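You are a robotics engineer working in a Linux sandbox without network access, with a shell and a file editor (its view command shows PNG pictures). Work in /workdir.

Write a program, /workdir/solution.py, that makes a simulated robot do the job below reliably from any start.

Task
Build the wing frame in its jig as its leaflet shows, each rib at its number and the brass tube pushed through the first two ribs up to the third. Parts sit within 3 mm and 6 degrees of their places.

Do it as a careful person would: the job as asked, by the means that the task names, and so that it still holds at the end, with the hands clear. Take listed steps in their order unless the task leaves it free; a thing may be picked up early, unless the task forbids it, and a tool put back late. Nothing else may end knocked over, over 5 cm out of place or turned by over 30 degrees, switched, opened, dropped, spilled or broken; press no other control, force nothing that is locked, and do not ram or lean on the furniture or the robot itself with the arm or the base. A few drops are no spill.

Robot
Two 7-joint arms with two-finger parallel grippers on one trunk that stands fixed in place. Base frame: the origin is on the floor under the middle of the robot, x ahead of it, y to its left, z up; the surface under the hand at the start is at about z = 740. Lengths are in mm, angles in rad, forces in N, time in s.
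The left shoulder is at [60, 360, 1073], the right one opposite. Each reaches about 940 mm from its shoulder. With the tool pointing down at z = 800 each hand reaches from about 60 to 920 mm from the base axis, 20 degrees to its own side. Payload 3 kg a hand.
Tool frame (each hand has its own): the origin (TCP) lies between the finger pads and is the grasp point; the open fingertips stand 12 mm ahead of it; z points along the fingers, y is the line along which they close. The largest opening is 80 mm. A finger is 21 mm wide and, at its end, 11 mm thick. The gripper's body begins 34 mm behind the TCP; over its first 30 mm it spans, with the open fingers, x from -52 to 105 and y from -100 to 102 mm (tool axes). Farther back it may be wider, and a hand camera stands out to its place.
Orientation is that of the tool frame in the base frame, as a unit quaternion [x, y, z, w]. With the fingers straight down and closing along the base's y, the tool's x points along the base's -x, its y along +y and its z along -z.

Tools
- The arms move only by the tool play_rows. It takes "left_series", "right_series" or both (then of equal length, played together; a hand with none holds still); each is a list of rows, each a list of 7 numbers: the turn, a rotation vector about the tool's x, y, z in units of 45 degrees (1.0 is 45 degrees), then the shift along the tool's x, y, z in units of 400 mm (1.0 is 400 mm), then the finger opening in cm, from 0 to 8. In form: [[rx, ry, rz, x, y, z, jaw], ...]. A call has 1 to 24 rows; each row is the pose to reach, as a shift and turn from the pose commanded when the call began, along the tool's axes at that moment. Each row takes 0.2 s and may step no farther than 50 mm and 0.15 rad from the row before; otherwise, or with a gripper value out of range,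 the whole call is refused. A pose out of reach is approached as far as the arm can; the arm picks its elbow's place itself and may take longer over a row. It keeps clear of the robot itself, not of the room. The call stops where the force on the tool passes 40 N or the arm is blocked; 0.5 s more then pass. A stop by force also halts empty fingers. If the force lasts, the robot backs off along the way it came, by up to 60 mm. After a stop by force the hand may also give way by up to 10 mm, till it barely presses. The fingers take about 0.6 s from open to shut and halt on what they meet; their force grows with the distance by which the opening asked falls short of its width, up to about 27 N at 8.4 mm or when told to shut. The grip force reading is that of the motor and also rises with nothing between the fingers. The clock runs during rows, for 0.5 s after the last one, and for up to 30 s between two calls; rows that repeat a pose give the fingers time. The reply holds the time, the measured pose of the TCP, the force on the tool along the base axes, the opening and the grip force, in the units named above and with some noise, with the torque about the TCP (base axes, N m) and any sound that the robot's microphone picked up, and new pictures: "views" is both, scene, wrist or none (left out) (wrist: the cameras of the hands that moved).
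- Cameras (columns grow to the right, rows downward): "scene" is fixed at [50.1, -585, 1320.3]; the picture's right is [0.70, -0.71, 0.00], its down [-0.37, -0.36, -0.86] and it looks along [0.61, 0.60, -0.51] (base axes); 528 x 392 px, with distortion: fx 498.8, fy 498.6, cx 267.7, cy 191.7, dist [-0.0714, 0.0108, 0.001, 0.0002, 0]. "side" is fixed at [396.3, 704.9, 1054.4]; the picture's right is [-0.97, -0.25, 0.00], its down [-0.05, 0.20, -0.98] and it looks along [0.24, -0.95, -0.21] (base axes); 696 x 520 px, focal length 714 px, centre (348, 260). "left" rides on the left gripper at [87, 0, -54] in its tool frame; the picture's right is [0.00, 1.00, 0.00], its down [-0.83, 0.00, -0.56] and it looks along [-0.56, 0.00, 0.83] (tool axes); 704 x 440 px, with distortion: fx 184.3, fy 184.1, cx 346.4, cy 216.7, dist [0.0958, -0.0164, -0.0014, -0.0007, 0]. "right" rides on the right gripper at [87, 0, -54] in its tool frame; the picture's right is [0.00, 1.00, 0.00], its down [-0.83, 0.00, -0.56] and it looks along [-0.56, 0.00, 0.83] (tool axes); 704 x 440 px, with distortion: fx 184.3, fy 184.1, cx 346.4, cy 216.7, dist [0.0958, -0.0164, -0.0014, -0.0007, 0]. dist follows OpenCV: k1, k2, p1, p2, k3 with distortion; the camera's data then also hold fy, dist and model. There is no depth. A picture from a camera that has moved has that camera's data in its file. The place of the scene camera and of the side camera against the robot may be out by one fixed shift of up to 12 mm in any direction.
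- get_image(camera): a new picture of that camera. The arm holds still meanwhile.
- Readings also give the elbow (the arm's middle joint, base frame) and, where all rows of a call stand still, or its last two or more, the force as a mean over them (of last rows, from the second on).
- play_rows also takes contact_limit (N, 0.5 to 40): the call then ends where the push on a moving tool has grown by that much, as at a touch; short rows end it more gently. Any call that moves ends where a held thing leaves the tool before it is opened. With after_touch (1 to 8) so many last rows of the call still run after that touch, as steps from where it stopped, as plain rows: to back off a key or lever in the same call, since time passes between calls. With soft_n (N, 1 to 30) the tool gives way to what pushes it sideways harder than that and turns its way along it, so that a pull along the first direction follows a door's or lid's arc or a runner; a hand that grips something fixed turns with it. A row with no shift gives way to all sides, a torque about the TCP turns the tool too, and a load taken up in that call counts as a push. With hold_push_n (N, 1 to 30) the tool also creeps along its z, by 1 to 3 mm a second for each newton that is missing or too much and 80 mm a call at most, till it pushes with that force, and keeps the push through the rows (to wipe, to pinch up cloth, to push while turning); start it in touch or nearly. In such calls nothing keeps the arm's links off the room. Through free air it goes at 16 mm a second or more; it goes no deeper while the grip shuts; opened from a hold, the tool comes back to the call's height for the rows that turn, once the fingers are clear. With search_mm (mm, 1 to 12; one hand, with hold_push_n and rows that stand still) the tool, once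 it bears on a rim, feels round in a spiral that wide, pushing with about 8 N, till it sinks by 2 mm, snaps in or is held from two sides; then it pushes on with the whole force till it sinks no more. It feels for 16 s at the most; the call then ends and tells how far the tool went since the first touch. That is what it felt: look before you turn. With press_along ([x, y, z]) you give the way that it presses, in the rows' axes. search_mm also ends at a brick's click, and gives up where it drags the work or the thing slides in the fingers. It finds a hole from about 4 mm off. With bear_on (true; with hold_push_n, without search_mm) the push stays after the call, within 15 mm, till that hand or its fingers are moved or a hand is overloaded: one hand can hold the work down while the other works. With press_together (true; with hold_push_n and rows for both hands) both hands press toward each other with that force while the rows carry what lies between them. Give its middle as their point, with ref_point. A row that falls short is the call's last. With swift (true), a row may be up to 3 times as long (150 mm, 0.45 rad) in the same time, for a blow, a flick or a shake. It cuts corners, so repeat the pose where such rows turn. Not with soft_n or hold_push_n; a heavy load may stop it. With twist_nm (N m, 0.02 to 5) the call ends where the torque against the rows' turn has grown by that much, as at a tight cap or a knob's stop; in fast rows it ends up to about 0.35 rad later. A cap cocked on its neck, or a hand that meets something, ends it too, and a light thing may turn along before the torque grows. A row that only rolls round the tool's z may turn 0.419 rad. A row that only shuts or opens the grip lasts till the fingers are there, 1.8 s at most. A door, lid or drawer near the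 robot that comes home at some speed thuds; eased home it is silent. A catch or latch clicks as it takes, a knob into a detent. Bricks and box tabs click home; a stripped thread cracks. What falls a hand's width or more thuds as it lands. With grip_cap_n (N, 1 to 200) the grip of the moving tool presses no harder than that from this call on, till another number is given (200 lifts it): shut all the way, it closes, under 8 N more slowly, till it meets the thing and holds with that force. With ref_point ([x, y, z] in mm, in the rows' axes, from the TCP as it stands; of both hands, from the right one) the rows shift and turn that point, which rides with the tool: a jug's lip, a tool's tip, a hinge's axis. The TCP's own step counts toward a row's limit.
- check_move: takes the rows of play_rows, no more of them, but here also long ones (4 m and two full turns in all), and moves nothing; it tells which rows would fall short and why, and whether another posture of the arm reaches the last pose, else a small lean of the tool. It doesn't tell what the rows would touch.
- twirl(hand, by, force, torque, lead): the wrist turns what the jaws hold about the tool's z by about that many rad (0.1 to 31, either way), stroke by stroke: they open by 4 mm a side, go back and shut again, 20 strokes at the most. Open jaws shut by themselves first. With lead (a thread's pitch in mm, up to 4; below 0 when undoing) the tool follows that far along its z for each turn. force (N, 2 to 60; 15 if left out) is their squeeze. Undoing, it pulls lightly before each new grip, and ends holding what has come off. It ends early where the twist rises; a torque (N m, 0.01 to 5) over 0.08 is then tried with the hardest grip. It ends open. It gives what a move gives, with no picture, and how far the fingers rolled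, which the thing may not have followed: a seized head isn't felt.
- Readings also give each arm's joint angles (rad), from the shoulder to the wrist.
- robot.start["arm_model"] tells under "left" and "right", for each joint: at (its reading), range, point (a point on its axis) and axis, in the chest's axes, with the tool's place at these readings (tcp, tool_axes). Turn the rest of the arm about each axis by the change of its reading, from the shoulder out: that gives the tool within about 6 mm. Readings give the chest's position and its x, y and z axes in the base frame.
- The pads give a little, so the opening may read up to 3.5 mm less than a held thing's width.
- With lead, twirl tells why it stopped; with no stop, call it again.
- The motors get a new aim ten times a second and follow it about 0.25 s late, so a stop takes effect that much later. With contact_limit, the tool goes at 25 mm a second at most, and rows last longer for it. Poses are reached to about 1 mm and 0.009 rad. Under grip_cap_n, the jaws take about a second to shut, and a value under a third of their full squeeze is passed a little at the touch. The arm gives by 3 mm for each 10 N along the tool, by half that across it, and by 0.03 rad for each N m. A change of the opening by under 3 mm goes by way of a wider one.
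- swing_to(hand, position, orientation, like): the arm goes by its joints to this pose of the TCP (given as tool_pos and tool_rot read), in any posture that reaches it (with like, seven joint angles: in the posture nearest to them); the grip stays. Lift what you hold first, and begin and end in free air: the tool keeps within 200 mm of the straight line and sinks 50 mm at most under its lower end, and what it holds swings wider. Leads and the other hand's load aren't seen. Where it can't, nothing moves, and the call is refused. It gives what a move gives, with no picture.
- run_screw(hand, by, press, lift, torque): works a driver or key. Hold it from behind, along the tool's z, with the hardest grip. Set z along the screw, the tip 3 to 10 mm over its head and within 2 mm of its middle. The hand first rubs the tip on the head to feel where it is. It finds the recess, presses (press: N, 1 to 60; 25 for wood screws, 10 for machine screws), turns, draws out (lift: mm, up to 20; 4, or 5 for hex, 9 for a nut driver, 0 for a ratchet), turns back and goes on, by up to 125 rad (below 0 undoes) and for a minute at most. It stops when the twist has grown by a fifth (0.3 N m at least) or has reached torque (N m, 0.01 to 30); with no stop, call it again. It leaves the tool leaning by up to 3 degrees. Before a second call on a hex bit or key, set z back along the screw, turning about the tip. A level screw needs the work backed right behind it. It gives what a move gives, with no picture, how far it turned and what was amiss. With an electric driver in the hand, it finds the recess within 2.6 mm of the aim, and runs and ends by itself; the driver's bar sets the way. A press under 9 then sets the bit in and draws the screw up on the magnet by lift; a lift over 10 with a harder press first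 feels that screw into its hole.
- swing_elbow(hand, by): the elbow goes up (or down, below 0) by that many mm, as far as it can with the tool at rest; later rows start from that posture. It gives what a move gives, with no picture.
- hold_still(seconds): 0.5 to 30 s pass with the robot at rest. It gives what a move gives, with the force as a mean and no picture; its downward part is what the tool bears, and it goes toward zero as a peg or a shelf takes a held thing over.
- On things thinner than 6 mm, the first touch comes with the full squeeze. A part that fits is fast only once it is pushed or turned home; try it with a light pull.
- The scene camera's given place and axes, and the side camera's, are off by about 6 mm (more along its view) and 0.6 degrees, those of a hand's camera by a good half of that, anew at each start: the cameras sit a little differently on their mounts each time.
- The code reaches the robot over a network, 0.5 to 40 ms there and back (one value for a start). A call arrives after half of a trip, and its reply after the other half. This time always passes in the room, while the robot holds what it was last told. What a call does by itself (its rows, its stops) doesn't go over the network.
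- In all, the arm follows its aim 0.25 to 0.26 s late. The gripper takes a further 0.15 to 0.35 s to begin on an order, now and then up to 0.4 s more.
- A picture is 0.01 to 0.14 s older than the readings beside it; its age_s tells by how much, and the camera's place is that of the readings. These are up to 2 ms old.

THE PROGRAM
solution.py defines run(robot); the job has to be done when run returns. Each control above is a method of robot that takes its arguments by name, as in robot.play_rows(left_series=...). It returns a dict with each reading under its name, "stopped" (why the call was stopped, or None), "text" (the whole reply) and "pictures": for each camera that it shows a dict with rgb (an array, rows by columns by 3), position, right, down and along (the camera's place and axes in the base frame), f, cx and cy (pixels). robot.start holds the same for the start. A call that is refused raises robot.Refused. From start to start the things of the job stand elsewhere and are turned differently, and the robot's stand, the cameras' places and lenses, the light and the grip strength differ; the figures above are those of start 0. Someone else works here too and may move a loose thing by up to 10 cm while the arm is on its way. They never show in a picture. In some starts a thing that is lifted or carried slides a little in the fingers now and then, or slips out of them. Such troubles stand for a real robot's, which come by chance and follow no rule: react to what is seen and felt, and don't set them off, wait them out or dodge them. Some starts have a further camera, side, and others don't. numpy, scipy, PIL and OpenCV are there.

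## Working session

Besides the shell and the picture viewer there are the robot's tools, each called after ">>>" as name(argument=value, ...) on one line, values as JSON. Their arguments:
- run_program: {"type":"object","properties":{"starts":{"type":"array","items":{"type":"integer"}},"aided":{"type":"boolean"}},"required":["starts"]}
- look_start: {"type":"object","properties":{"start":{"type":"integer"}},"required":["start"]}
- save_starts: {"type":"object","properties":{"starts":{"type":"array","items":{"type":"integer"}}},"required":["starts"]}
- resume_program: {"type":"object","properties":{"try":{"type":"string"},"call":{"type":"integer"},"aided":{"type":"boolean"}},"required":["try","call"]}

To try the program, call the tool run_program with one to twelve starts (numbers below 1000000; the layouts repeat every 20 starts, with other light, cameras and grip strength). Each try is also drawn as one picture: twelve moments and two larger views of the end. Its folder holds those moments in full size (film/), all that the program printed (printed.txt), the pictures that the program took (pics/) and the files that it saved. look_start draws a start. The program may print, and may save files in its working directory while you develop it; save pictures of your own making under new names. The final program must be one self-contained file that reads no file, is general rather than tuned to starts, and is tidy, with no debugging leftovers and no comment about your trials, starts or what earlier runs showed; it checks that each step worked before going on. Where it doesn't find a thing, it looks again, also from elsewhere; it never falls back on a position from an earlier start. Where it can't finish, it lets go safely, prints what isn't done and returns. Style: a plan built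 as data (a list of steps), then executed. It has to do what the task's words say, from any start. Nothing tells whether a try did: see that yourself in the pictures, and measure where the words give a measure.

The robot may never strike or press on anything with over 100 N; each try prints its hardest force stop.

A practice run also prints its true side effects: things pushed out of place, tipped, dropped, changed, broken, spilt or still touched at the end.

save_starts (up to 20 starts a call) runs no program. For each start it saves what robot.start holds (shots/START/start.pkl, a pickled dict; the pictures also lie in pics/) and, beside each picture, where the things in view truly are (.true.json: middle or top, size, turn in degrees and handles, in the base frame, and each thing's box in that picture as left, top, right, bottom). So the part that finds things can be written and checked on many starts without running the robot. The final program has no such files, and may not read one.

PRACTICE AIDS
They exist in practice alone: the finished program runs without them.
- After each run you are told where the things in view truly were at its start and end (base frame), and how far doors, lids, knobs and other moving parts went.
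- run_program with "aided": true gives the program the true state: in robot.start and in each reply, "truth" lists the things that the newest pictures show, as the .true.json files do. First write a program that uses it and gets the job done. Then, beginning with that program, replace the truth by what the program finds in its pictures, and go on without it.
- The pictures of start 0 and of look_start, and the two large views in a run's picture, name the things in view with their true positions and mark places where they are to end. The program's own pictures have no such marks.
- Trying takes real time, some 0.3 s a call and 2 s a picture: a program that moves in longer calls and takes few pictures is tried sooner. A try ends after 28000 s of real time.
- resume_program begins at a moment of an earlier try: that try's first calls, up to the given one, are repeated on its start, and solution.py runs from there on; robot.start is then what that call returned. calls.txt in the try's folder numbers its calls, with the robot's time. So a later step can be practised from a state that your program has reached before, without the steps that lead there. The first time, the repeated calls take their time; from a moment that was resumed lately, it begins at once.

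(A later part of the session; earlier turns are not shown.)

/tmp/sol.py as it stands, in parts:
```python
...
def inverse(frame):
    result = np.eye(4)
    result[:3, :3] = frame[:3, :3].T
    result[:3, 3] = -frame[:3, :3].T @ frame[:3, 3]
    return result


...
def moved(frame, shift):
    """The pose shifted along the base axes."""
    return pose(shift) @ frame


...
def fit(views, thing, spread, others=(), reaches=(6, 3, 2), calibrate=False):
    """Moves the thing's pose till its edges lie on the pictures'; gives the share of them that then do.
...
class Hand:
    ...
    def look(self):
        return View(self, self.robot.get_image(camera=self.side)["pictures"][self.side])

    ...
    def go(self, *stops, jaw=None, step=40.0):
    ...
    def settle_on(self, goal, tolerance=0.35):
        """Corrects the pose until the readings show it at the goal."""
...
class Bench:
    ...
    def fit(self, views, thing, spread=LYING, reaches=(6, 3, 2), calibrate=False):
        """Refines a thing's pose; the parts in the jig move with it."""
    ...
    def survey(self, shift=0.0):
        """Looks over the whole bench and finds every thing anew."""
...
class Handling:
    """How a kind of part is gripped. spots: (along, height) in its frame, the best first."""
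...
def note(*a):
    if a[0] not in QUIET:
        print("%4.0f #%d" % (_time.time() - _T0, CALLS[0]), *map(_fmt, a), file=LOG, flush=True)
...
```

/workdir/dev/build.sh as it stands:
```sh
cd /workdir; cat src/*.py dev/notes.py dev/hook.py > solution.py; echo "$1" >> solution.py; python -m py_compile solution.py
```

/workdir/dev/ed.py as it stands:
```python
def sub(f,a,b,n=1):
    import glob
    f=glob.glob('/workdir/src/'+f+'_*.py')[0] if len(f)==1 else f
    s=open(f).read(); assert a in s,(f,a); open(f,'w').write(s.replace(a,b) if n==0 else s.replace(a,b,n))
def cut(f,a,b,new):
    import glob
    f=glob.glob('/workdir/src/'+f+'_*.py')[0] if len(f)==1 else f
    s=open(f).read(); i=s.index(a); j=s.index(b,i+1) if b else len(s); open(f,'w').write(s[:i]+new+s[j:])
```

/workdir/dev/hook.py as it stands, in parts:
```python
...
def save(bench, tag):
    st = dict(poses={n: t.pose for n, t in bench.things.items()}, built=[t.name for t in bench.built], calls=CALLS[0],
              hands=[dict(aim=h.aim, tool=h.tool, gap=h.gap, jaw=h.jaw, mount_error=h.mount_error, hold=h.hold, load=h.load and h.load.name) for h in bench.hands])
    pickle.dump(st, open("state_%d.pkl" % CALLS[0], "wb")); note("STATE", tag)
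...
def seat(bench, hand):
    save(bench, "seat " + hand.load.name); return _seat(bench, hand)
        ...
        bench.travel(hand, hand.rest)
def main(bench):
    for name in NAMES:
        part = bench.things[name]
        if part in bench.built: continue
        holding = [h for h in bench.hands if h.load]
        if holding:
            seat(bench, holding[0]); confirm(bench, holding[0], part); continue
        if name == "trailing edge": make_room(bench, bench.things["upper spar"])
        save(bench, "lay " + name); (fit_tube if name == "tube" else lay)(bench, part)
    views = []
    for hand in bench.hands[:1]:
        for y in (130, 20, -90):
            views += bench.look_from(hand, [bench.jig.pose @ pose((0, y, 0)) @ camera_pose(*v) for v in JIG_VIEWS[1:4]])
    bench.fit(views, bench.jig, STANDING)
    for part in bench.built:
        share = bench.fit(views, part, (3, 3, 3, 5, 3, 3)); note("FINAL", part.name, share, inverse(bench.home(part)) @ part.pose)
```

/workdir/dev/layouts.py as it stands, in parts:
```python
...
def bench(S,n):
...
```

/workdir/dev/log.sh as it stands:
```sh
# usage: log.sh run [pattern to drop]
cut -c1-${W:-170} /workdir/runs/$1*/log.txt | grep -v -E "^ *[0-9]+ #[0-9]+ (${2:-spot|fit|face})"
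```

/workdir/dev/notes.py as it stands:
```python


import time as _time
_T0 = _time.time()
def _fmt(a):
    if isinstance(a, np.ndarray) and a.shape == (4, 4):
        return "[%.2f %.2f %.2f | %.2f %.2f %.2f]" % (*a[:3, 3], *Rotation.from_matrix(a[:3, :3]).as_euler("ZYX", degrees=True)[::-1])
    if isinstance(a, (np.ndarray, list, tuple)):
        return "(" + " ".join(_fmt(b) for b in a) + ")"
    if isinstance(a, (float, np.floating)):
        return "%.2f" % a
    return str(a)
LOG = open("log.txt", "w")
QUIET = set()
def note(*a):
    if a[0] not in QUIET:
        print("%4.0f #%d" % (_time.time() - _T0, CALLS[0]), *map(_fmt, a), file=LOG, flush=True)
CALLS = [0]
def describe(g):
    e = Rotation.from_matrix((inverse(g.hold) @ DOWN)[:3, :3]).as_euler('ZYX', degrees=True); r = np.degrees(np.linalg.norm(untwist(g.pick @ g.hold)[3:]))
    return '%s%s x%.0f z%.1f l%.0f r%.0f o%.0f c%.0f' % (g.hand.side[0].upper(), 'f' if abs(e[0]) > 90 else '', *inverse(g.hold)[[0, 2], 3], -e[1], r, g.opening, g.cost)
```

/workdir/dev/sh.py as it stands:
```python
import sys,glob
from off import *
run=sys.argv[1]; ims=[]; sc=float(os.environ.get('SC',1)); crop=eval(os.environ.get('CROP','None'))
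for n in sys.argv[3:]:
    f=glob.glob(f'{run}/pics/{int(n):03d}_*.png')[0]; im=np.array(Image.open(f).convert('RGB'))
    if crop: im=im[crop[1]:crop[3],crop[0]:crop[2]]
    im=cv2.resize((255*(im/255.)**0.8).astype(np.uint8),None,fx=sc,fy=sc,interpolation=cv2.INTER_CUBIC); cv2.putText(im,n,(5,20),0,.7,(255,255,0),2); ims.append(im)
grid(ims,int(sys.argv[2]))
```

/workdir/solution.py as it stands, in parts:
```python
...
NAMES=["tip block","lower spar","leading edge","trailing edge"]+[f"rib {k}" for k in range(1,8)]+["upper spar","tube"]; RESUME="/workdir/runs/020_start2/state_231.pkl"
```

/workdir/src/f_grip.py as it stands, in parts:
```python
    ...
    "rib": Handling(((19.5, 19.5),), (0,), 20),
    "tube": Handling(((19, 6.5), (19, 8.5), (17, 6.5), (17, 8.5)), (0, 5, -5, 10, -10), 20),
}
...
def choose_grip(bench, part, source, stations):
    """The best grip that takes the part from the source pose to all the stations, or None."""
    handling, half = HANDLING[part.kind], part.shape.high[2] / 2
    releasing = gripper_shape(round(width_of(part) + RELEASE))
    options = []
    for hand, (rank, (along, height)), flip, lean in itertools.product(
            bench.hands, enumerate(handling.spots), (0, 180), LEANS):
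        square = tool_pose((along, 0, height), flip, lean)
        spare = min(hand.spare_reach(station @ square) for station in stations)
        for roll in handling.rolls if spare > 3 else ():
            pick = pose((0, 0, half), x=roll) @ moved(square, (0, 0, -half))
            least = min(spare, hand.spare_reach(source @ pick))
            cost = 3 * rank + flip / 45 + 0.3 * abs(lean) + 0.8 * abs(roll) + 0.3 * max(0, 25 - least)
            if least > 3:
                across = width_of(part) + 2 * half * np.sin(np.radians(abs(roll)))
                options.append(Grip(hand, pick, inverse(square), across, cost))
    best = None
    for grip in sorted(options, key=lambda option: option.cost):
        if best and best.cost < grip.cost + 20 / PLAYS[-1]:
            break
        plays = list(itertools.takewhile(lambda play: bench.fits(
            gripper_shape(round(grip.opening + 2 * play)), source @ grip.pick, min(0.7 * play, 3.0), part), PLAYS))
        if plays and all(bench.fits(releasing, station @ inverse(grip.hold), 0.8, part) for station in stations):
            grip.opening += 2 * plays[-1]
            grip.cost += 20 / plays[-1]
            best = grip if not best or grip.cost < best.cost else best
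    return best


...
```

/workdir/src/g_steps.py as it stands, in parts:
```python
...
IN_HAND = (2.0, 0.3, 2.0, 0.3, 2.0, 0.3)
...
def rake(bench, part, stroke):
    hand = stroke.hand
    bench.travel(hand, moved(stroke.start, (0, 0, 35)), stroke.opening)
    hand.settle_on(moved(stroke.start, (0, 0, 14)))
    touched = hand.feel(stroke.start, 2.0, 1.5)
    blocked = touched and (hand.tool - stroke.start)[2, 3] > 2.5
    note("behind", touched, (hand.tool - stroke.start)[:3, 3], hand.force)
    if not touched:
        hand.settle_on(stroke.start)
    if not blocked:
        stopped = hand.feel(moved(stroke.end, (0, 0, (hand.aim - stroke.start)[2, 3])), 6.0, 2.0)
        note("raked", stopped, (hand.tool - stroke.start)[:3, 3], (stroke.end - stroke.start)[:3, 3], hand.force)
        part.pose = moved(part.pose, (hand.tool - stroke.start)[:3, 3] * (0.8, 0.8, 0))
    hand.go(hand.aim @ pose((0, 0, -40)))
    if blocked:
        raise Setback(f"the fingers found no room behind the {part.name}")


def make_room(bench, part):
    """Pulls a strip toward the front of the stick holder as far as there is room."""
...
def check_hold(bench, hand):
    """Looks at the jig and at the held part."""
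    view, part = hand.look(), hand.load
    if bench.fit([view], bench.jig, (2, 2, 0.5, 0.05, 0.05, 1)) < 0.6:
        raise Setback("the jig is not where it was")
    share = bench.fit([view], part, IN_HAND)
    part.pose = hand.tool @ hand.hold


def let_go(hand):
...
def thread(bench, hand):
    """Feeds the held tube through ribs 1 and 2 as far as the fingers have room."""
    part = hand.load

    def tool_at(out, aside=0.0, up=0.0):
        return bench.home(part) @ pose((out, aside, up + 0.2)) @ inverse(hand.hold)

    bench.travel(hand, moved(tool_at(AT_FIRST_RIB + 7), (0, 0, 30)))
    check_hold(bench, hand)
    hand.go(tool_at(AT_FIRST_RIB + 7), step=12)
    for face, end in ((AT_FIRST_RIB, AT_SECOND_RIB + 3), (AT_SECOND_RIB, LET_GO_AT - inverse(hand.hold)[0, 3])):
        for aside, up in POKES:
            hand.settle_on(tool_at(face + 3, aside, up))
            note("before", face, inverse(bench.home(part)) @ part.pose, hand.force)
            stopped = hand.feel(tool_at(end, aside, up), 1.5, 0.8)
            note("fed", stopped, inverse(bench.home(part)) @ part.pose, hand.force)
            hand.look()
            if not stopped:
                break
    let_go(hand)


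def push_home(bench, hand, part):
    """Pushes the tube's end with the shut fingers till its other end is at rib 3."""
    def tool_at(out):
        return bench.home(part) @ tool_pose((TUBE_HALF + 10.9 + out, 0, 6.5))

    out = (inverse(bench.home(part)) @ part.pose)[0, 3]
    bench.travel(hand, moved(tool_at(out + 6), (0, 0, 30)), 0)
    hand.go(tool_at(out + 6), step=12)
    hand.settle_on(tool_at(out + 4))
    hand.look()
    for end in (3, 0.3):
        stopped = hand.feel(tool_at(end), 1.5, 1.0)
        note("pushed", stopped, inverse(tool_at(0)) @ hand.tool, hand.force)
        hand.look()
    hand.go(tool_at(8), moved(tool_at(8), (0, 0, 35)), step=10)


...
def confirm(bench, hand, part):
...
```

```bash
cd /workdir; sh dev/log.sh 021 'spot|face|press|fit (rib h|stick|jig|[a-z ]* [2-9] |rib . [2-9] )|STATE|above|rake |route' | tail -120
```

```text
 200 #246 behind True (-0.23 0.30 -0.52) (0.40 -0.90 0.50)
 202 #247 raked False (-25.83 0.20 0.18) (-25.50 -0.04 -0.00) (0.30 0.60 2.80)
 212 #250 T-moved trailing edge (773.00 -220.00 761.00 -90.00 0.00) (752.00 -220.00 761.00 -91.00 0.00)
 228 #263 behind False (0.24 -0.30 0.30) (-0.60 0.10 -1.20)
 233 #271 raked False (-32.96 0.60 0.30) (-34.00 0.41 -0.00) (-0.30 -0.90 -0.50)
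 240 #274 T-moved trailing edge (752.00 -220.00 761.00 -91.00 0.00) (721.00 -220.00 761.00 -91.00 0.00)
 250 #288 gripped trailing edge 15.00 (0.11 -0.11 -0.25) (-0.07 0.08 -0.08)
 254 #291 T-held trailing edge (0.87 0.11 -0.21) (-98.00 6.00)
 254 #291 fit trailing edge 1 0.93 [589.10 -203.01 796.44 | -0.15 -0.04 82.29] moved [-0.12 -0.11 -1.03 | 0.01 -0.03 -0.17]
 261 #299 poke 0 0 [-0.07 -0.08 0.69 | -0.25 -0.16 0.14] (-0.43 -0.35 4.22)
 265 #303 T-moved trailing edge (589.00 -202.00 800.00 -98.00 6.00) (590.00 -203.00 770.00 -98.00 0.00)
 267 #305 PLACED trailing edge 0.98 [0.22 0.37 0.41 | 0.56 -0.12 -0.02]
 280 #324 gripped rib 1 3.50 (-0.04 0.08 0.13) (0.03 0.00 0.09)
 286 #327 T-held rib 1 (0.89 0.44 0.25) (-90.00 0.00)
 286 #327 fit rib 1 1 0.86 [504.86 -60.87 800.39 | -0.06 0.14 -0.14] moved [-0.11 -0.47 0.85 | 0.06 0.25 -0.02]
 292 #331 poke 0 0 [-0.60 0.26 0.37 | -0.07 0.09 -0.02] (-0.07 -0.11 4.13)
 296 #335 T-moved rib 1 (536.00 -60.00 810.00 -90.00 0.00) (535.00 -60.00 777.00 -90.00 0.00)
 298 #337 PLACED rib 1 0.94 [0.20 -0.50 0.26 | -0.45 -0.02 -0.10]
 311 #355 gripped rib 2 3.80 (0.29 -0.26 -0.21) (0.13 0.01 0.08)
 318 #359 T-held rib 2 (1.20 -0.28 -0.90) (-90.00 0.00)
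 327 #369 poke 0 0 [-0.08 -0.12 0.67 | -0.03 0.01 -0.06] (0.33 0.55 4.36)
 330 #373 T-moved rib 2 (534.00 -105.00 807.00 -90.00 0.00) (534.00 -104.00 777.00 -90.00 0.00)
 332 #375 PLACED rib 2 0.91 [0.83 -0.38 0.17 | -0.58 0.14 0.02]
 346 #398 gripped rib 3 3.30 (0.66 0.45 -0.55) (0.09 0.09 0.10)
 352 #402 T-held rib 3 (0.55 -0.51 -0.54) (-90.00 0.00)
 360 #412 poke 0 0 [0.62 0.25 0.31 | -0.05 0.22 0.17] (-0.13 -0.36 4.29)
 364 #416 T-moved rib 3 (530.00 -149.00 808.00 -90.00 0.00) (532.00 -148.00 777.00 -90.00 0.00)
 366 #418 PLACED rib 3 0.90 [1.01 -0.26 0.19 | -0.47 0.25 0.26]
 382 #442 gripped rib 4 3.30 (0.13 -0.23 -0.14) (-0.05 0.05 -0.02)
 388 #446 T-held rib 4 (0.71 0.01 -0.27) (-90.00 0.00)
 397 #456 poke 0 0 [0.25 0.22 -0.04 | -0.05 0.01 -0.07] (-1.18 -0.03 4.64)
 402 #460 T-moved rib 4 (530.00 -193.00 810.00 -90.00 0.00) (530.00 -192.00 777.00 -90.00 0.00)
 404 #462 PLACED rib 4 0.90 [0.97 -0.43 0.23 | -0.61 0.22 -0.05]
 415 #474 gripped rib 5 3.20 (-0.24 -0.13 0.25) (0.09 0.15 0.00)
 421 #478 T-held rib 5 (0.03 -0.45 -0.49) (-90.00 0.00)
 429 #488 poke 0 0 [0.22 0.35 0.38 | -0.40 -0.00 0.03] (0.24 -0.67 4.13)
 433 #492 T-moved rib 5 (527.00 -237.00 809.00 -90.00 0.00) (527.00 -236.00 777.00 -90.00 0.00)
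 435 #494 PLACED rib 5 0.90 [0.65 -0.39 0.20 | -0.62 0.32 0.03]
 451 #518 gripped rib 6 3.30 (-0.29 -0.38 0.01) (-0.14 -0.12 0.10)
 458 #522 T-held rib 6 (-0.22 0.40 0.56) (-90.00 0.00)
 467 #532 poke 0 0 [-0.43 0.21 -0.08 | -0.05 -0.12 -0.07] (-0.41 0.41 4.85)
 471 #536 T-moved rib 6 (526.00 -280.00 810.00 -90.00 0.00) (524.00 -280.00 777.00 -90.00 0.00)
 474 #538 PLACED rib 6 0.93 [-0.58 -0.38 0.22 | -0.37 0.04 -0.07]
 489 #562 gripped rib 7 3.10 (0.57 0.10 0.53) (0.10 0.11 0.09)
 495 #566 T-held rib 7 (0.47 0.14 0.27) (-90.00 0.00)
 503 #576 poke 0 0 [-0.05 0.34 -0.04 | 0.30 -0.24 0.02] (-0.26 0.48 4.64)
 507 #580 T-moved rib 7 (524.00 -324.00 811.00 -90.00 0.00) (524.00 -324.00 777.00 -90.00 0.00)
 509 #582 PLACED rib 7 0.86 [0.75 -0.32 0.11 | -0.24 0.27 -0.07]
 523 #601 gripped upper spar 7.10 (-0.02 -0.32 -0.13) (0.23 0.08 0.17)
 529 #605 T-held upper spar (1.10 0.50 -0.75) (-90.00 0.00)
 529 #605 fit upper spar 1 0.89 [504.16 -202.93 812.32 | 0.13 -0.45 90.17] moved [0.18 0.34 -1.44 | -0.03 -0.62 -0.08]
 540 #615 poke 0 0 [-0.48 0.44 0.96 | -0.00 0.17 0.07] (-0.56 1.03 4.73)
 544 #619 T-moved upper spar (504.00 -202.00 816.00 -90.00 0.00) (504.00 -203.00 784.00 -90.00 0.00)
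 546 #621 PLACED upper spar 0.91 [0.58 0.83 -0.06 | -0.05 -0.00 0.27]
 560 #640 gripped tube 6.70 (-0.12 -0.19 0.34) (-0.03 0.03 0.03)
 566 #644 T-held tube (-0.24 -0.23 1.64) (-90.00 4.00)
 566 #644 fit tube 1 0.94 [526.80 -1.91 804.91 | -0.01 -2.25 89.98] moved [-0.16 -0.02 -0.45 | -0.00 -2.02 0.06]
 572 #652 before 88.00 [91.52 -0.48 0.71 | -0.03 -0.06 -0.08] (0.30 0.20 0.10)
 587 #655 fed False [47.32 0.49 0.11 | -0.03 -0.06 -0.08] (0.10 -0.50 0.50)
 588 #656 T-moved rib 1 (535.00 -60.00 777.00 -90.00 0.00) (535.00 -61.00 778.00 -90.00 8.00)
 588 #656 T-held tube (0.17 0.40 1.18) (-90.00 4.00)
 594 #663 before 44.00 [47.19 -0.53 -0.01 | 0.11 0.17 0.31] (0.00 -0.20 -0.70)
 597 #664 fed False [40.29 -0.22 -0.51 | 0.11 0.17 0.31] (0.00 -0.10 -0.30)
 598 #665 T-held tube (0.19 0.12 1.81) (-90.00 4.00)
 605 #671 T-moved rib 1 (535.00 -61.00 778.00 -90.00 8.00) (535.00 -60.00 777.00 -90.00 0.00)
 605 #671 T-moved tube (527.00 -56.00 777.00 -90.00 4.00) (527.00 -55.00 775.00 -90.00 1.00)
 615 #673 pushed False [-2.59 0.77 0.81 | 0.03 0.17 -0.08] (-0.50 -0.30 0.00)
 616 #674 T-moved tube (527.00 -55.00 775.00 -90.00 1.00) (527.00 -94.00 775.00 -90.00 0.00)
 617 #675 pushed False [-0.29 -0.13 0.81 | 0.03 0.17 -0.08] (0.60 0.90 0.60)
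 624 #681 PLACED tube 0.82 [2.52 -0.41 -0.65 | -0.23 0.06 -0.20]
 648 #699 FINAL tip block 0.89 [-0.46 -0.20 0.35 | -0.22 -0.29 -0.06]
 649 #699 FINAL lower spar 0.85 [-1.27 -0.16 0.01 | 5.01 -0.19 0.01]
 649 #699 FINAL leading edge 0.92 [0.68 0.47 0.39 | 1.02 -0.05 0.04]
 649 #699 FINAL trailing edge 0.93 [-0.05 0.12 0.98 | -1.08 -0.11 0.06]
 650 #699 FINAL rib 1 0.89 [-0.26 0.11 0.98 | 1.68 0.06 0.04]
 650 #699 FINAL rib 2 0.97 [-0.26 -0.22 0.67 | -0.64 0.02 -0.45]
 651 #699 FINAL rib 3 0.92 [-0.83 -0.60 0.60 | -0.62 -0.09 0.25]
 651 #699 FINAL rib 4 0.96 [-0.90 -0.44 0.46 | -0.27 -0.13 0.09]
 651 #699 FINAL rib 5 0.92 [-0.70 -0.32 0.43 | 0.30 -0.05 0.04]
 651 #699 FINAL rib 6 0.96 [-0.71 -0.34 0.40 | 0.04 -0.17 0.03]
 652 #699 FINAL rib 7 0.95 [-0.71 -0.37 0.41 | 0.16 -0.08 0.28]
 652 #699 FINAL upper spar 0.97 [0.02 0.32 0.48 | 2.24 -0.04 -0.08]
 652 #699 FINAL tube 0.96 [0.39 -0.62 -0.60 | 1.43 -0.00 -0.20]
```

View /workdir/runs/021_start2/film.png

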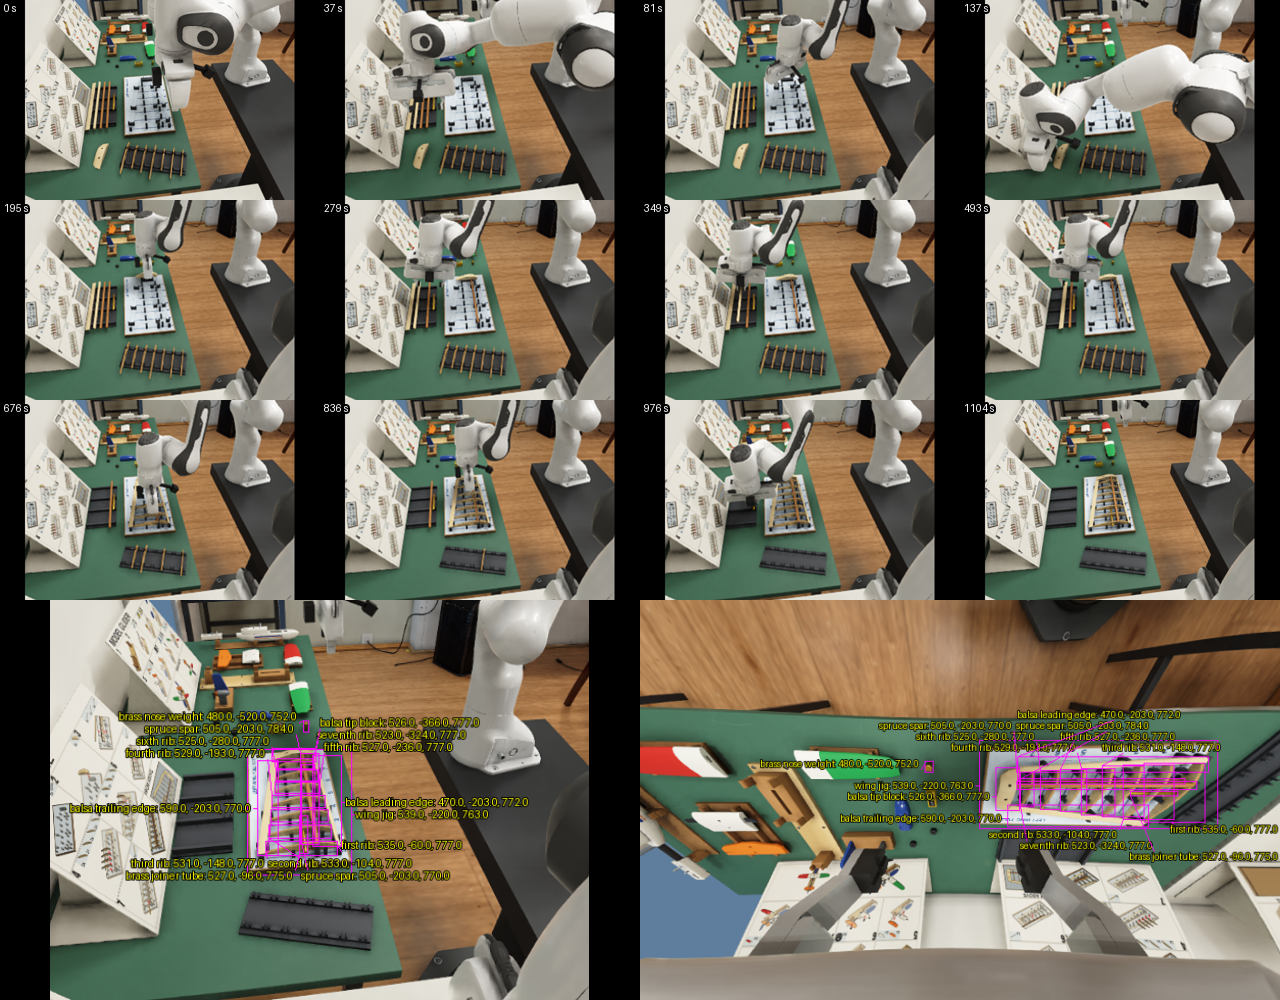

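```bash
cd /workdir; ls runs/021_start2/pics | grep png | tail -24 | tr '\n' ' '; sh dev/log.sh 021 'spot|face|press' | sed -n '/lay tube/,/before 88/p'
```

```text
641_right.png 658_right.png 672_right.png 674_right.png 676_right.png 678_right.png 680_right.png 698_right.png 710_right.png 719_right.png 726_right.png 729_right.png 731_right.png 734_right.png 736_right.png 738_right.png 740_right.png 742_right.png 744_right.png 746_right.png 748_right.png 750_right.png 753_right.png 755_right.png  546 #621 STATE lay tube
 546 #621 route tube 8.13 0 False R x19 z6.5 l-16 r0 o20 c8
 552 #627 fit tube 3 0.98 [676.79 -220.32 761.81 | -0.01 0.24 89.97] moved [0.48 0.35 1.01 | -0.02 3.23 -0.74]
 552 #627 fit stick holder 3 0.87 [724.50 -220.88 740.00 | -0.00 -0.00 0.06] moved [-0.22 -0.66 -0.00 | -0.00 -0.00 -0.05]
 553 #627 route tube 12.80 0 False R x19 z6.5 l-16 r0 o13 c13
 560 #640 gripped tube 6.70 (-0.12 -0.19 0.34) (-0.03 0.03 0.03)
 566 #644 T-held tube (-0.24 -0.23 1.64) (-90.00 4.00)
 566 #644 fit jig 1 0.88 [538.61 -220.47 753.99 | 0.00 0.03 0.08] moved [0.17 -0.08 0.15 | -0.00 0.01 0.02]
 566 #644 fit tube 1 0.94 [526.80 -1.91 804.91 | -0.01 -2.25 89.98] moved [-0.16 -0.02 -0.45 | -0.00 -2.02 0.06]
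 572 #652 before 88.00 [91.52 -0.48 0.71 | -0.03 -0.06 -0.08] (0.30 0.20 0.10)
```

```bash
cd /workdir; SC=2.2 CROP='(200,60,500,380)' python dev/sh.py runs/021_start2 2 698 710 719 726
```

```text
(no output)
```

View /workdir/pics/sheet.png

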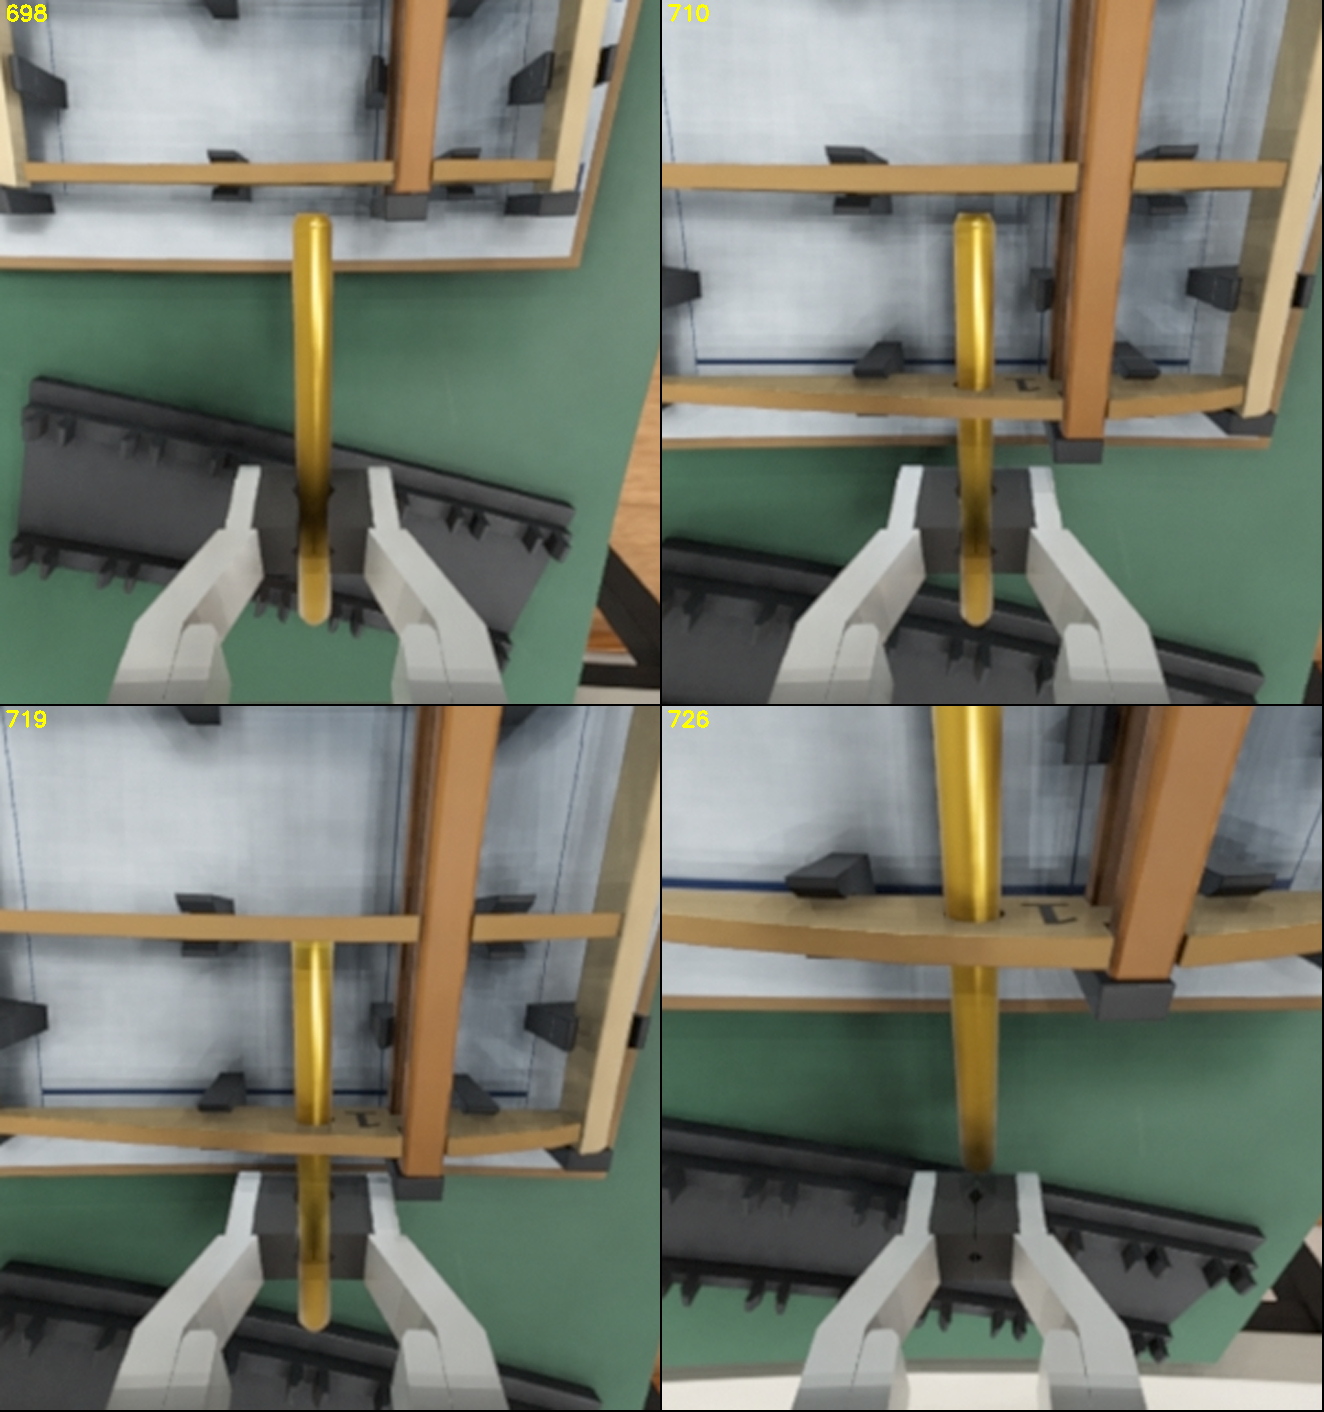

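```bash
cd /workdir/dev; python - <<'E'
from ed import *
sub('f','"tube": Handling(((19, 6.5), (19, 8.5), (17, 6.5), (17, 8.5)), (0, 5, -5, 10, -10), 20)','"tube": Handling(((18, 2), (16.5, 2), (18, 8.5)), (0, 5, -5, 10, -10), 20)')
sub('f','0.3 * abs(lean) + 0.8','(1.0 if part.kind == "tube" else 0.3) * abs(lean) + 0.8')
sub('g','''    share = bench.fit([view], part, IN_HAND)
    part.pose = hand.tool @ hand.hold
''','''    share = bench.fit([view], part, IN_HAND)
    note("HOLD", part.name, share, inverse(hand.tool @ hand.hold) @ part.pose, hand.gap)
    part.pose = hand.tool @ hand.hold
''')
sub('g','''            hand.look()
            if not stopped''','''            if not stopped''')
sub('g','''    hand.settle_on(tool_at(out + 4))
    hand.look()
''','''    hand.settle_on(tool_at(out + 4))
''')
sub('g','''hand.force)
        hand.look()
''','''hand.force)
''')
H='/workdir/dev/hook.py'
cut(H,'def main(bench):','    views = []','''def main(bench):
    for name in NAMES:
        part = bench.things[name]
        if part in bench.built: continue
        holding = [h for h in bench.hands if h.load]
        if holding:
            seat(bench, holding[0]); confirm(bench, holding[0], part); continue
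        for attempt in range(2):
            try:
                if name == "trailing edge": make_room(bench, bench.things["upper spar"])
                save(bench, "lay " + name); (fit_tube if name == "tube" else lay)(bench, part); break
            except Setback as e:
                note("SETBACK", name, e)
                for h in bench.hands:
                    if h.load: note("still holding", h.gap); h.look()
                    if h.load and h.gap > 1: raise
                    h.load = None; h.go(moved(h.aim, (0, 0, 50)))
                if "no room to grip" in str(e): break
                bench.survey()
''')
E
cd ..; sh dev/build.sh 'NAMES=["tip block","lower spar","leading edge","trailing edge"]+[f"rib {k}" for k in range(1,8)]+["upper spar","tube"]'
```

```text
(no output)
```

>>> run_program(starts=[3,4,5,6,7,9], aided=true)

```text
start 3: the program ran to its end; ended at 1162 s after 771 calls; force stops 0; side effects: none; picture: runs/022_start3/film.png
truly, at the start (base frame, mm): wing jig middle [639.0, -120.0, 763.0], turned -90.0 degrees; first rib middle [646.0, 199.0, 762.0], turned -10.0 degrees; second rib middle [740.0, 180.0, 762.0], turned -10.0 degrees; third rib middle [582.0, 206.0, 762.0], turned -10.0 degrees; fourth rib middle [676.0, 187.0, 762.0], turned -10.0 degrees; fifth rib middle [550.0, 208.0, 762.0], turned -10.0 degrees; sixth rib middle [707.0, 177.0, 762.0], turned -10.0 degrees; seventh rib middle [612.0, 193.0, 762.0], turned -10.0 degrees; spruce spar middle [785.0, -108.0, 761.0], turned -90.0 degrees; spruce spar middle [808.0, -108.0, 761.0], turned -90.0 degrees; balsa leading edge middle [831.0, -109.0, 763.0], turned -90.0 degrees; balsa trailing edge middle [858.0, -109.0, 761.0], turned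 -90.0 degrees; brass joiner tube middle [762.0, -108.0, 762.0], turned -90.0 degrees; balsa tip block middle [809.0, 211.0, 750.0], turned 21.0 degrees; rib holder middle [643.0, 184.0, 749.0], turned -10.0 degrees; yellow flight battery middle [655.0, -420.0, 752.0], turned -86.0 degrees
truly, at the end (base frame, mm): wing jig middle [639.0, -120.0, 763.0], turned -90.0 degrees; first rib middle [635.0, 40.0, 777.0], turned -90.0 degrees; second rib middle [633.0, -4.0, 777.0], turned -91.0 degrees; third rib middle [631.0, -48.0, 777.0], turned -90.0 degrees; fourth rib middle [628.0, -92.0, 777.0], turned -90.0 degrees; fifth rib middle [626.0, -136.0, 777.0], turned -90.0 degrees; sixth rib middle [624.0, -180.0, 777.0], turned -90.0 degrees; seventh rib middle [623.0, -224.0, 777.0], turned -90.0 degrees; spruce spar middle [605.0, -103.0, 784.0], turned -90.0 degrees; spruce spar middle [605.0, -102.0, 770.0], turned -90.0 degrees; balsa leading edge middle [570.0, -103.0, 772.0], turned -87.0 degrees; balsa trailing edge middle [691.0, -103.0, 770.0], turned -98.0 degrees; brass joiner tube middle [627.0, 5.0, 775.0], turned -90.0 degrees; balsa tip block middle [625.0, -265.0, 777.0], turned -90.0 degrees; brown mailer right inner wall middle [475.0, 456.0, 741.0], turned to -0.0 degrees (shut 90.0, open 0.0); brown mailer right wall top middle [475.0, 488.0, 741.0], turned to -0.0 degrees (shut 90.0, open 0.0)
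truly, parts that move: brown mailer right inner wall turns from 90 (shut) to 0 (open) degrees: -0 at the start, -0 to -0 on the way, -0 at the end; brown mailer right wall top turns from 90 (shut) to 0 (open) degrees: -0 at the start, -0 to -0 on the way, -0 at the end

start 4: the program ran to its end; ended at 1360 s after 853 calls; force stops 0; side effects: none; picture: runs/022_start4/film.png
truly, at the start (base frame, mm): wing jig middle [539.0, -170.0, 763.0], turned -90.0 degrees; first rib middle [550.0, 170.0, 762.0], turned 9.0 degrees; second rib middle [645.0, 183.0, 762.0], turned 9.0 degrees; third rib middle [488.0, 155.0, 762.0], turned 9.0 degrees; fourth rib middle [583.0, 169.0, 762.0], turned 9.0 degrees; fifth rib middle [457.0, 146.0, 762.0], turned 9.0 degrees; sixth rib middle [615.0, 170.0, 762.0], turned 9.0 degrees; seventh rib middle [521.0, 153.0, 762.0], turned 9.0 degrees; spruce spar middle [696.0, -176.0, 761.0], turned -88.0 degrees; spruce spar middle [719.0, -176.0, 761.0], turned -88.0 degrees; balsa leading edge middle [742.0, -175.0, 763.0], turned -88.0 degrees; balsa trailing edge middle [769.0, -174.0, 761.0], turned -88.0 degrees; brass joiner tube middle [673.0, -177.0, 762.0], turned -88.0 degrees; balsa tip block middle [738.0, 89.0, 750.0], turned -13.0 degrees; rib holder middle [553.0, 155.0, 749.0], turned 9.0 degrees; red spares carton middle [585.0, 363.0, 748.0], turned -95.0 degrees
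truly, at the end (base frame, mm): wing jig middle [539.0, -170.0, 763.0], turned -90.0 degrees; first rib middle [536.0, -54.0, 779.0], turned -90.0 degrees; second rib middle [533.0, -9.0, 777.0], turned -90.0 degrees; third rib middle [531.0, -98.0, 777.0], turned -90.0 degrees; fourth rib middle [529.0, -142.0, 777.0], turned -90.0 degrees; fifth rib middle [527.0, -186.0, 777.0], turned -90.0 degrees; sixth rib middle [525.0, -230.0, 777.0], turned -90.0 degrees; seventh rib middle [523.0, -274.0, 777.0], turned -90.0 degrees; spruce spar middle [505.0, -154.0, 784.0], turned -90.0 degrees; spruce spar middle [505.0, -152.0, 770.0], turned -90.0 degrees; balsa leading edge middle [470.0, -154.0, 772.0], turned -87.0 degrees; balsa trailing edge middle [591.0, -153.0, 770.0], turned -98.0 degrees; brass joiner tube middle [527.0, -1.0, 773.0], turned -90.0 degrees; balsa tip block middle [526.0, -316.0, 777.0], turned -90.0 degrees; brass nose weight middle [480.0, -470.0, 752.0], turned -90.0 degrees; brown mailer right back ear middle [454.0, 480.0, 741.0], turned to 0.0 degrees (shut 90.0, open 0.0)
truly, parts that move: brown mailer right back ear turns from 90 (shut) to 0 (open) degrees: 0 at the start, 0 to 0 on the way, 0 at the end; brown mailer right outer wall turns from 90 (shut) to 0 (open) degrees: -0 at the start, -0 to -0 on the way, -0 at the end; brown mailer right inner wall turns from 90 (shut) to 0 (open) degrees: -0 at the start, -0 to -0 on the way, -0 at the end

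start 5: the program ran to its end; ended at 1309 s after 804 calls; force stops 0; side effects: none; picture: runs/022_start5/film.png
truly, at the start (base frame, mm): wing jig middle [589.0, -120.0, 763.0], turned -90.0 degrees; first rib middle [618.0, 172.0, 762.0], turned -1.0 degrees; second rib middle [714.0, 168.0, 762.0], turned -1.0 degrees; third rib middle [554.0, 170.0, 762.0], turned -1.0 degrees; fourth rib middle [650.0, 166.0, 762.0], turned -1.0 degrees; fifth rib middle [522.0, 166.0, 762.0], turned -1.0 degrees; sixth rib middle [682.0, 161.0, 762.0], turned -1.0 degrees; seventh rib middle [586.0, 161.0, 762.0], turned -1.0 degrees; spruce spar middle [744.0, -133.0, 761.0], turned -88.0 degrees; spruce spar middle [767.0, -132.0, 761.0], turned -88.0 degrees; balsa leading edge middle [790.0, -132.0, 763.0], turned -88.0 degrees; balsa trailing edge middle [817.0, -130.0, 761.0], turned -88.0 degrees; brass joiner tube middle [721.0, -134.0, 762.0], turned -88.0 degrees; balsa tip block middle [788.0, 216.0, 750.0], turned -2.0 degrees; yellow flight battery middle [605.0, -420.0, 752.0], turned -86.0 degrees; brass nose weight middle [530.0, -420.0, 752.0], turned -90.0 degrees
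truly, at the end (base frame, mm): wing jig middle [588.0, -120.0, 763.0], turned -90.0 degrees; first rib middle [586.0, 40.0, 777.0], turned -90.0 degrees; second rib middle [584.0, -4.0, 777.0], turned -91.0 degrees; third rib middle [581.0, -48.0, 777.0], turned -90.0 degrees; fourth rib middle [579.0, -92.0, 777.0], turned -90.0 degrees; fifth rib middle [577.0, -136.0, 777.0], turned -90.0 degrees; sixth rib middle [574.0, -180.0, 777.0], turned -90.0 degrees; seventh rib middle [572.0, -224.0, 777.0], turned -90.0 degrees; spruce spar middle [555.0, -104.0, 784.0], turned -90.0 degrees; spruce spar middle [555.0, -104.0, 770.0], turned -90.0 degrees; balsa leading edge middle [520.0, -103.0, 772.0], turned -88.0 degrees; balsa trailing edge middle [817.0, -130.0, 761.0], turned -88.0 degrees; brass joiner tube middle [577.0, 4.0, 775.0], turned -90.0 degrees; balsa tip block middle [574.0, -266.0, 777.0], turned -90.0 degrees; brown mailer right inner wall middle [425.0, 456.0, 741.0], turned to -0.0 degrees (shut 90.0, open 0.0); brown mailer right wall top middle [425.0, 488.0, 741.0], turned to -0.0 degrees (shut 90.0, open 0.0)
truly, parts that move: brown mailer right inner wall turns from 90 (shut) to 0 (open) degrees: -0 at the start, -0 to -0 on the way, -0 at the end; brown mailer right wall top turns from 90 (shut) to 0 (open) degrees: -0 at the start, -0 to -0 on the way, -0 at the end

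start 6: the program ran to its end; ended at 47 s after 22 calls; force stops 0; side effects: none; picture: runs/022_start6/film.png
truly, at the start (base frame, mm): wing jig middle [539.0, -70.0, 763.0], turned -90.0 degrees; first rib middle [549.0, 253.0, 762.0], turned 1.0 degrees; second rib middle [645.0, 252.0, 762.0], turned 1.0 degrees; third rib middle [485.0, 247.0, 762.0], turned 1.0 degrees; fourth rib middle [581.0, 247.0, 762.0], turned 1.0 degrees; fifth rib middle [453.0, 243.0, 762.0], turned 1.0 degrees; sixth rib middle [613.0, 244.0, 762.0], turned 1.0 degrees; seventh rib middle [517.0, 240.0, 762.0], turned 1.0 degrees; spruce spar middle [691.0, -52.0, 761.0], turned -92.0 degrees; spruce spar middle [714.0, -53.0, 761.0], turned -92.0 degrees; balsa leading edge middle [737.0, -54.0, 763.0], turned -92.0 degrees; balsa trailing edge middle [764.0, -55.0, 761.0], turned -92.0 degrees; brass joiner tube middle [668.0, -51.0, 762.0], turned -92.0 degrees; balsa tip block middle [720.0, 199.0, 750.0], turned -17.0 degrees; rib holder middle [550.0, 238.0, 749.0], turned 1.0 degrees; blue spares carton middle [510.0, 467.0, 748.0], turned -84.0 degrees
truly, at the end (base frame, mm): wing jig middle [539.0, -70.0, 763.0], turned -90.0 degrees; first rib middle [549.0, 253.0, 762.0], turned 1.0 degrees; second rib middle [645.0, 252.0, 762.0], turned 1.0 degrees; third rib middle [485.0, 247.0, 762.0], turned 1.0 degrees; fourth rib middle [581.0, 247.0, 762.0], turned 1.0 degrees; fifth rib middle [453.0, 243.0, 762.0], turned 1.0 degrees; sixth rib middle [613.0, 244.0, 762.0], turned 1.0 degrees; seventh rib middle [517.0, 240.0, 762.0], turned 1.0 degrees; spruce spar middle [691.0, -52.0, 761.0], turned -92.0 degrees; spruce spar middle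 [714.0, -53.0, 761.0], turned -92.0 degrees; balsa leading edge middle [737.0, -54.0, 763.0], turned -92.0 degrees; balsa trailing edge middle [764.0, -55.0, 761.0], turned -92.0 degrees; brass joiner tube middle [668.0, -51.0, 762.0], turned -92.0 degrees; balsa tip block middle [720.0, 199.0, 750.0], turned -17.0 degrees; green outer wing middle [480.0, -513.0, 763.0], turned -90.0 degrees; blue spares carton middle [510.0, 467.0, 748.0], turned -84.0 degrees
truly, parts that move: brown mailer right inner wall turns from 90 (shut) to 0 (open) degrees: -0 at the start, -0 to -0 on the way, -0 at the end

start 7: the program ran to its end; ended at 1227 s after 819 calls; force stops 0; side effects: none; picture: runs/022_start7/film.png
truly, at the start (base frame, mm): wing jig middle [589.0, -170.0, 763.0], turned -90.0 degrees; first rib middle [608.0, 145.0, 762.0], turned -18.0 degrees; second rib middle [699.0, 114.0, 762.0], turned -18.0 degrees; third rib middle [546.0, 160.0, 762.0], turned -18.0 degrees; fourth rib middle [637.0, 129.0, 762.0], turned -18.0 degrees; fifth rib middle [514.0, 166.0, 762.0], turned -18.0 degrees; sixth rib middle [666.0, 116.0, 762.0], turned -18.0 degrees; seventh rib middle [574.0, 143.0, 762.0], turned -18.0 degrees; spruce spar middle [741.0, -180.0, 761.0], turned -88.0 degrees; spruce spar middle [764.0, -179.0, 761.0], turned -88.0 degrees; balsa leading edge middle [787.0, -178.0, 763.0], turned -88.0 degrees; balsa trailing edge middle [814.0, -177.0, 761.0], turned -88.0 degrees; brass joiner tube middle [718.0, -181.0, 762.0], turned -88.0 degrees; balsa tip block middle [765.0, 101.0, 750.0], turned 9.0 degrees; rib holder middle [604.0, 130.0, 749.0], turned -18.0 degrees; red spares carton middle [635.0,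 363.0, 748.0], turned -95.0 degrees
truly, at the end (base frame, mm): wing jig middle [589.0, -170.0, 763.0], turned -90.0 degrees; first rib middle [585.0, -10.0, 777.0], turned -90.0 degrees; second rib middle [583.0, -54.0, 777.0], turned -91.0 degrees; third rib middle [581.0, -98.0, 777.0], turned -90.0 degrees; fourth rib middle [579.0, -142.0, 777.0], turned -90.0 degrees; fifth rib middle [577.0, -186.0, 777.0], turned -90.0 degrees; sixth rib middle [575.0, -230.0, 777.0], turned -90.0 degrees; seventh rib middle [573.0, -274.0, 777.0], turned -90.0 degrees; spruce spar middle [555.0, -152.0, 784.0], turned -90.0 degrees; spruce spar middle [555.0, -153.0, 770.0], turned -90.0 degrees; balsa leading edge middle [521.0, -154.0, 772.0], turned -87.0 degrees; balsa trailing edge middle [641.0, -153.0, 770.0], turned -98.0 degrees; brass joiner tube middle [577.0, -45.0, 775.0], turned -90.0 degrees; balsa tip block middle [576.0, -316.0, 777.0], turned -90.0 degrees; brown mailer right outer wall middle [425.0, 470.0, 741.0], turned to -0.0 degrees (shut 90.0, open 0.0); brown mailer right wall top middle [425.0, 438.0, 741.0], turned to -0.0 degrees (shut 90.0, open 0.0)
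truly, parts that move: brown mailer right outer wall turns from 90 (shut) to 0 (open) degrees: -0 at the start, -0 to -0 on the way, -0 at the end; brown mailer right wall top turns from 90 (shut) to 0 (open) degrees: -0 at the start, -0 to -0 on the way, -0 at the end

start 9: the program ran to its end; ended at 49 s after 23 calls; force stops 0; side effects: none; picture: runs/022_start9/film.png
truly, at the start (base frame, mm): wing jig middle [589.0, -220.0, 763.0], turned -90.0 degrees; first rib middle [589.0, 89.0, 762.0], turned 15.0 degrees; second rib middle [682.0, 113.0, 762.0], turned 15.0 degrees; third rib middle [529.0, 69.0, 762.0], turned 15.0 degrees; fourth rib middle [622.0, 92.0, 762.0], turned 15.0 degrees; fifth rib middle [499.0, 56.0, 762.0], turned 15.0 degrees; sixth rib middle [654.0, 97.0, 762.0], turned 15.0 degrees; seventh rib middle [562.0, 69.0, 762.0], turned 15.0 degrees; spruce spar middle [750.0, -220.0, 761.0], turned -90.0 degrees; spruce spar middle [773.0, -220.0, 761.0], turned -90.0 degrees; balsa leading edge middle [796.0, -220.0, 763.0], turned -90.0 degrees; balsa trailing edge middle [823.0, -220.0, 761.0], turned -90.0 degrees; brass joiner tube middle [727.0, -220.0, 762.0], turned -90.0 degrees; balsa tip block middle [780.0, 89.0, 750.0], turned 21.0 degrees; brass nose weight middle [530.0, -520.0, 752.0], turned -90.0 degrees; yellow flight battery middle [605.0, -520.0, 752.0], turned -86.0 degrees
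truly, at the end (base frame, mm): wing jig middle [589.0, -220.0, 763.0], turned -90.0 degrees; first rib middle [589.0, 89.0, 762.0], turned 15.0 degrees; second rib middle [682.0, 113.0, 762.0], turned 15.0 degrees; third rib middle [529.0, 69.0, 762.0], turned 15.0 degrees; fourth rib middle [622.0, 92.0, 762.0], turned 15.0 degrees; fifth rib middle [499.0, 56.0, 762.0], turned 15.0 degrees; sixth rib middle [654.0, 97.0, 762.0], turned 15.0 degrees; seventh rib middle [562.0, 69.0, 762.0], turned 15.0 degrees; spruce spar middle [750.0, -220.0, 761.0], turned -90.0 degrees; spruce spar middle [773.0, -220.0, 761.0], turned -90.0 degrees; balsa leading edge middle [796.0, -220.0, 763.0], turned -90.0 degrees; balsa trailing edge middle [823.0, -220.0, 761.0], turned -90.0 degrees; brass joiner tube middle [727.0, -220.0, 762.0], turned -90.0 degrees; balsa tip block middle [780.0, 89.0, 750.0], turned 21.0 degrees; brown mailer right outer wall middle [425.0, 420.0, 741.0], turned to -0.0 degrees (shut 90.0, open 0.0); brown mailer middle [425.0, 543.0, 741.0], turned -90.0 degrees
truly, parts that move: brown mailer right outer wall turns from 90 (shut) to 0 (open) degrees: -0 at the start, -0 to -0 on the way, -0 at the end
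```

```bash
cd /workdir; for d in runs/022*; do echo == $d; grep -E 'SETBACK|stopped|SOUND|Error|Setback|still hold' $d/log.txt | cut -c1-200; done
```

```text
== runs/022_start3
== runs/022_start4
 162 #81 SETBACK tip block the tip block is not where it was
== runs/022_start5
 425 #316 SETBACK trailing edge the fingers found no room behind the trailing edge
 482 #350 SETBACK trailing edge the fingers found no room behind the trailing edge
== runs/022_start6
    raise Setback("the jig was not found")
<run_path>.Setback: the jig was not found
== runs/022_start7
== runs/022_start9
    raise Setback("the jig was not found")
<run_path>.Setback: the jig was not found
```

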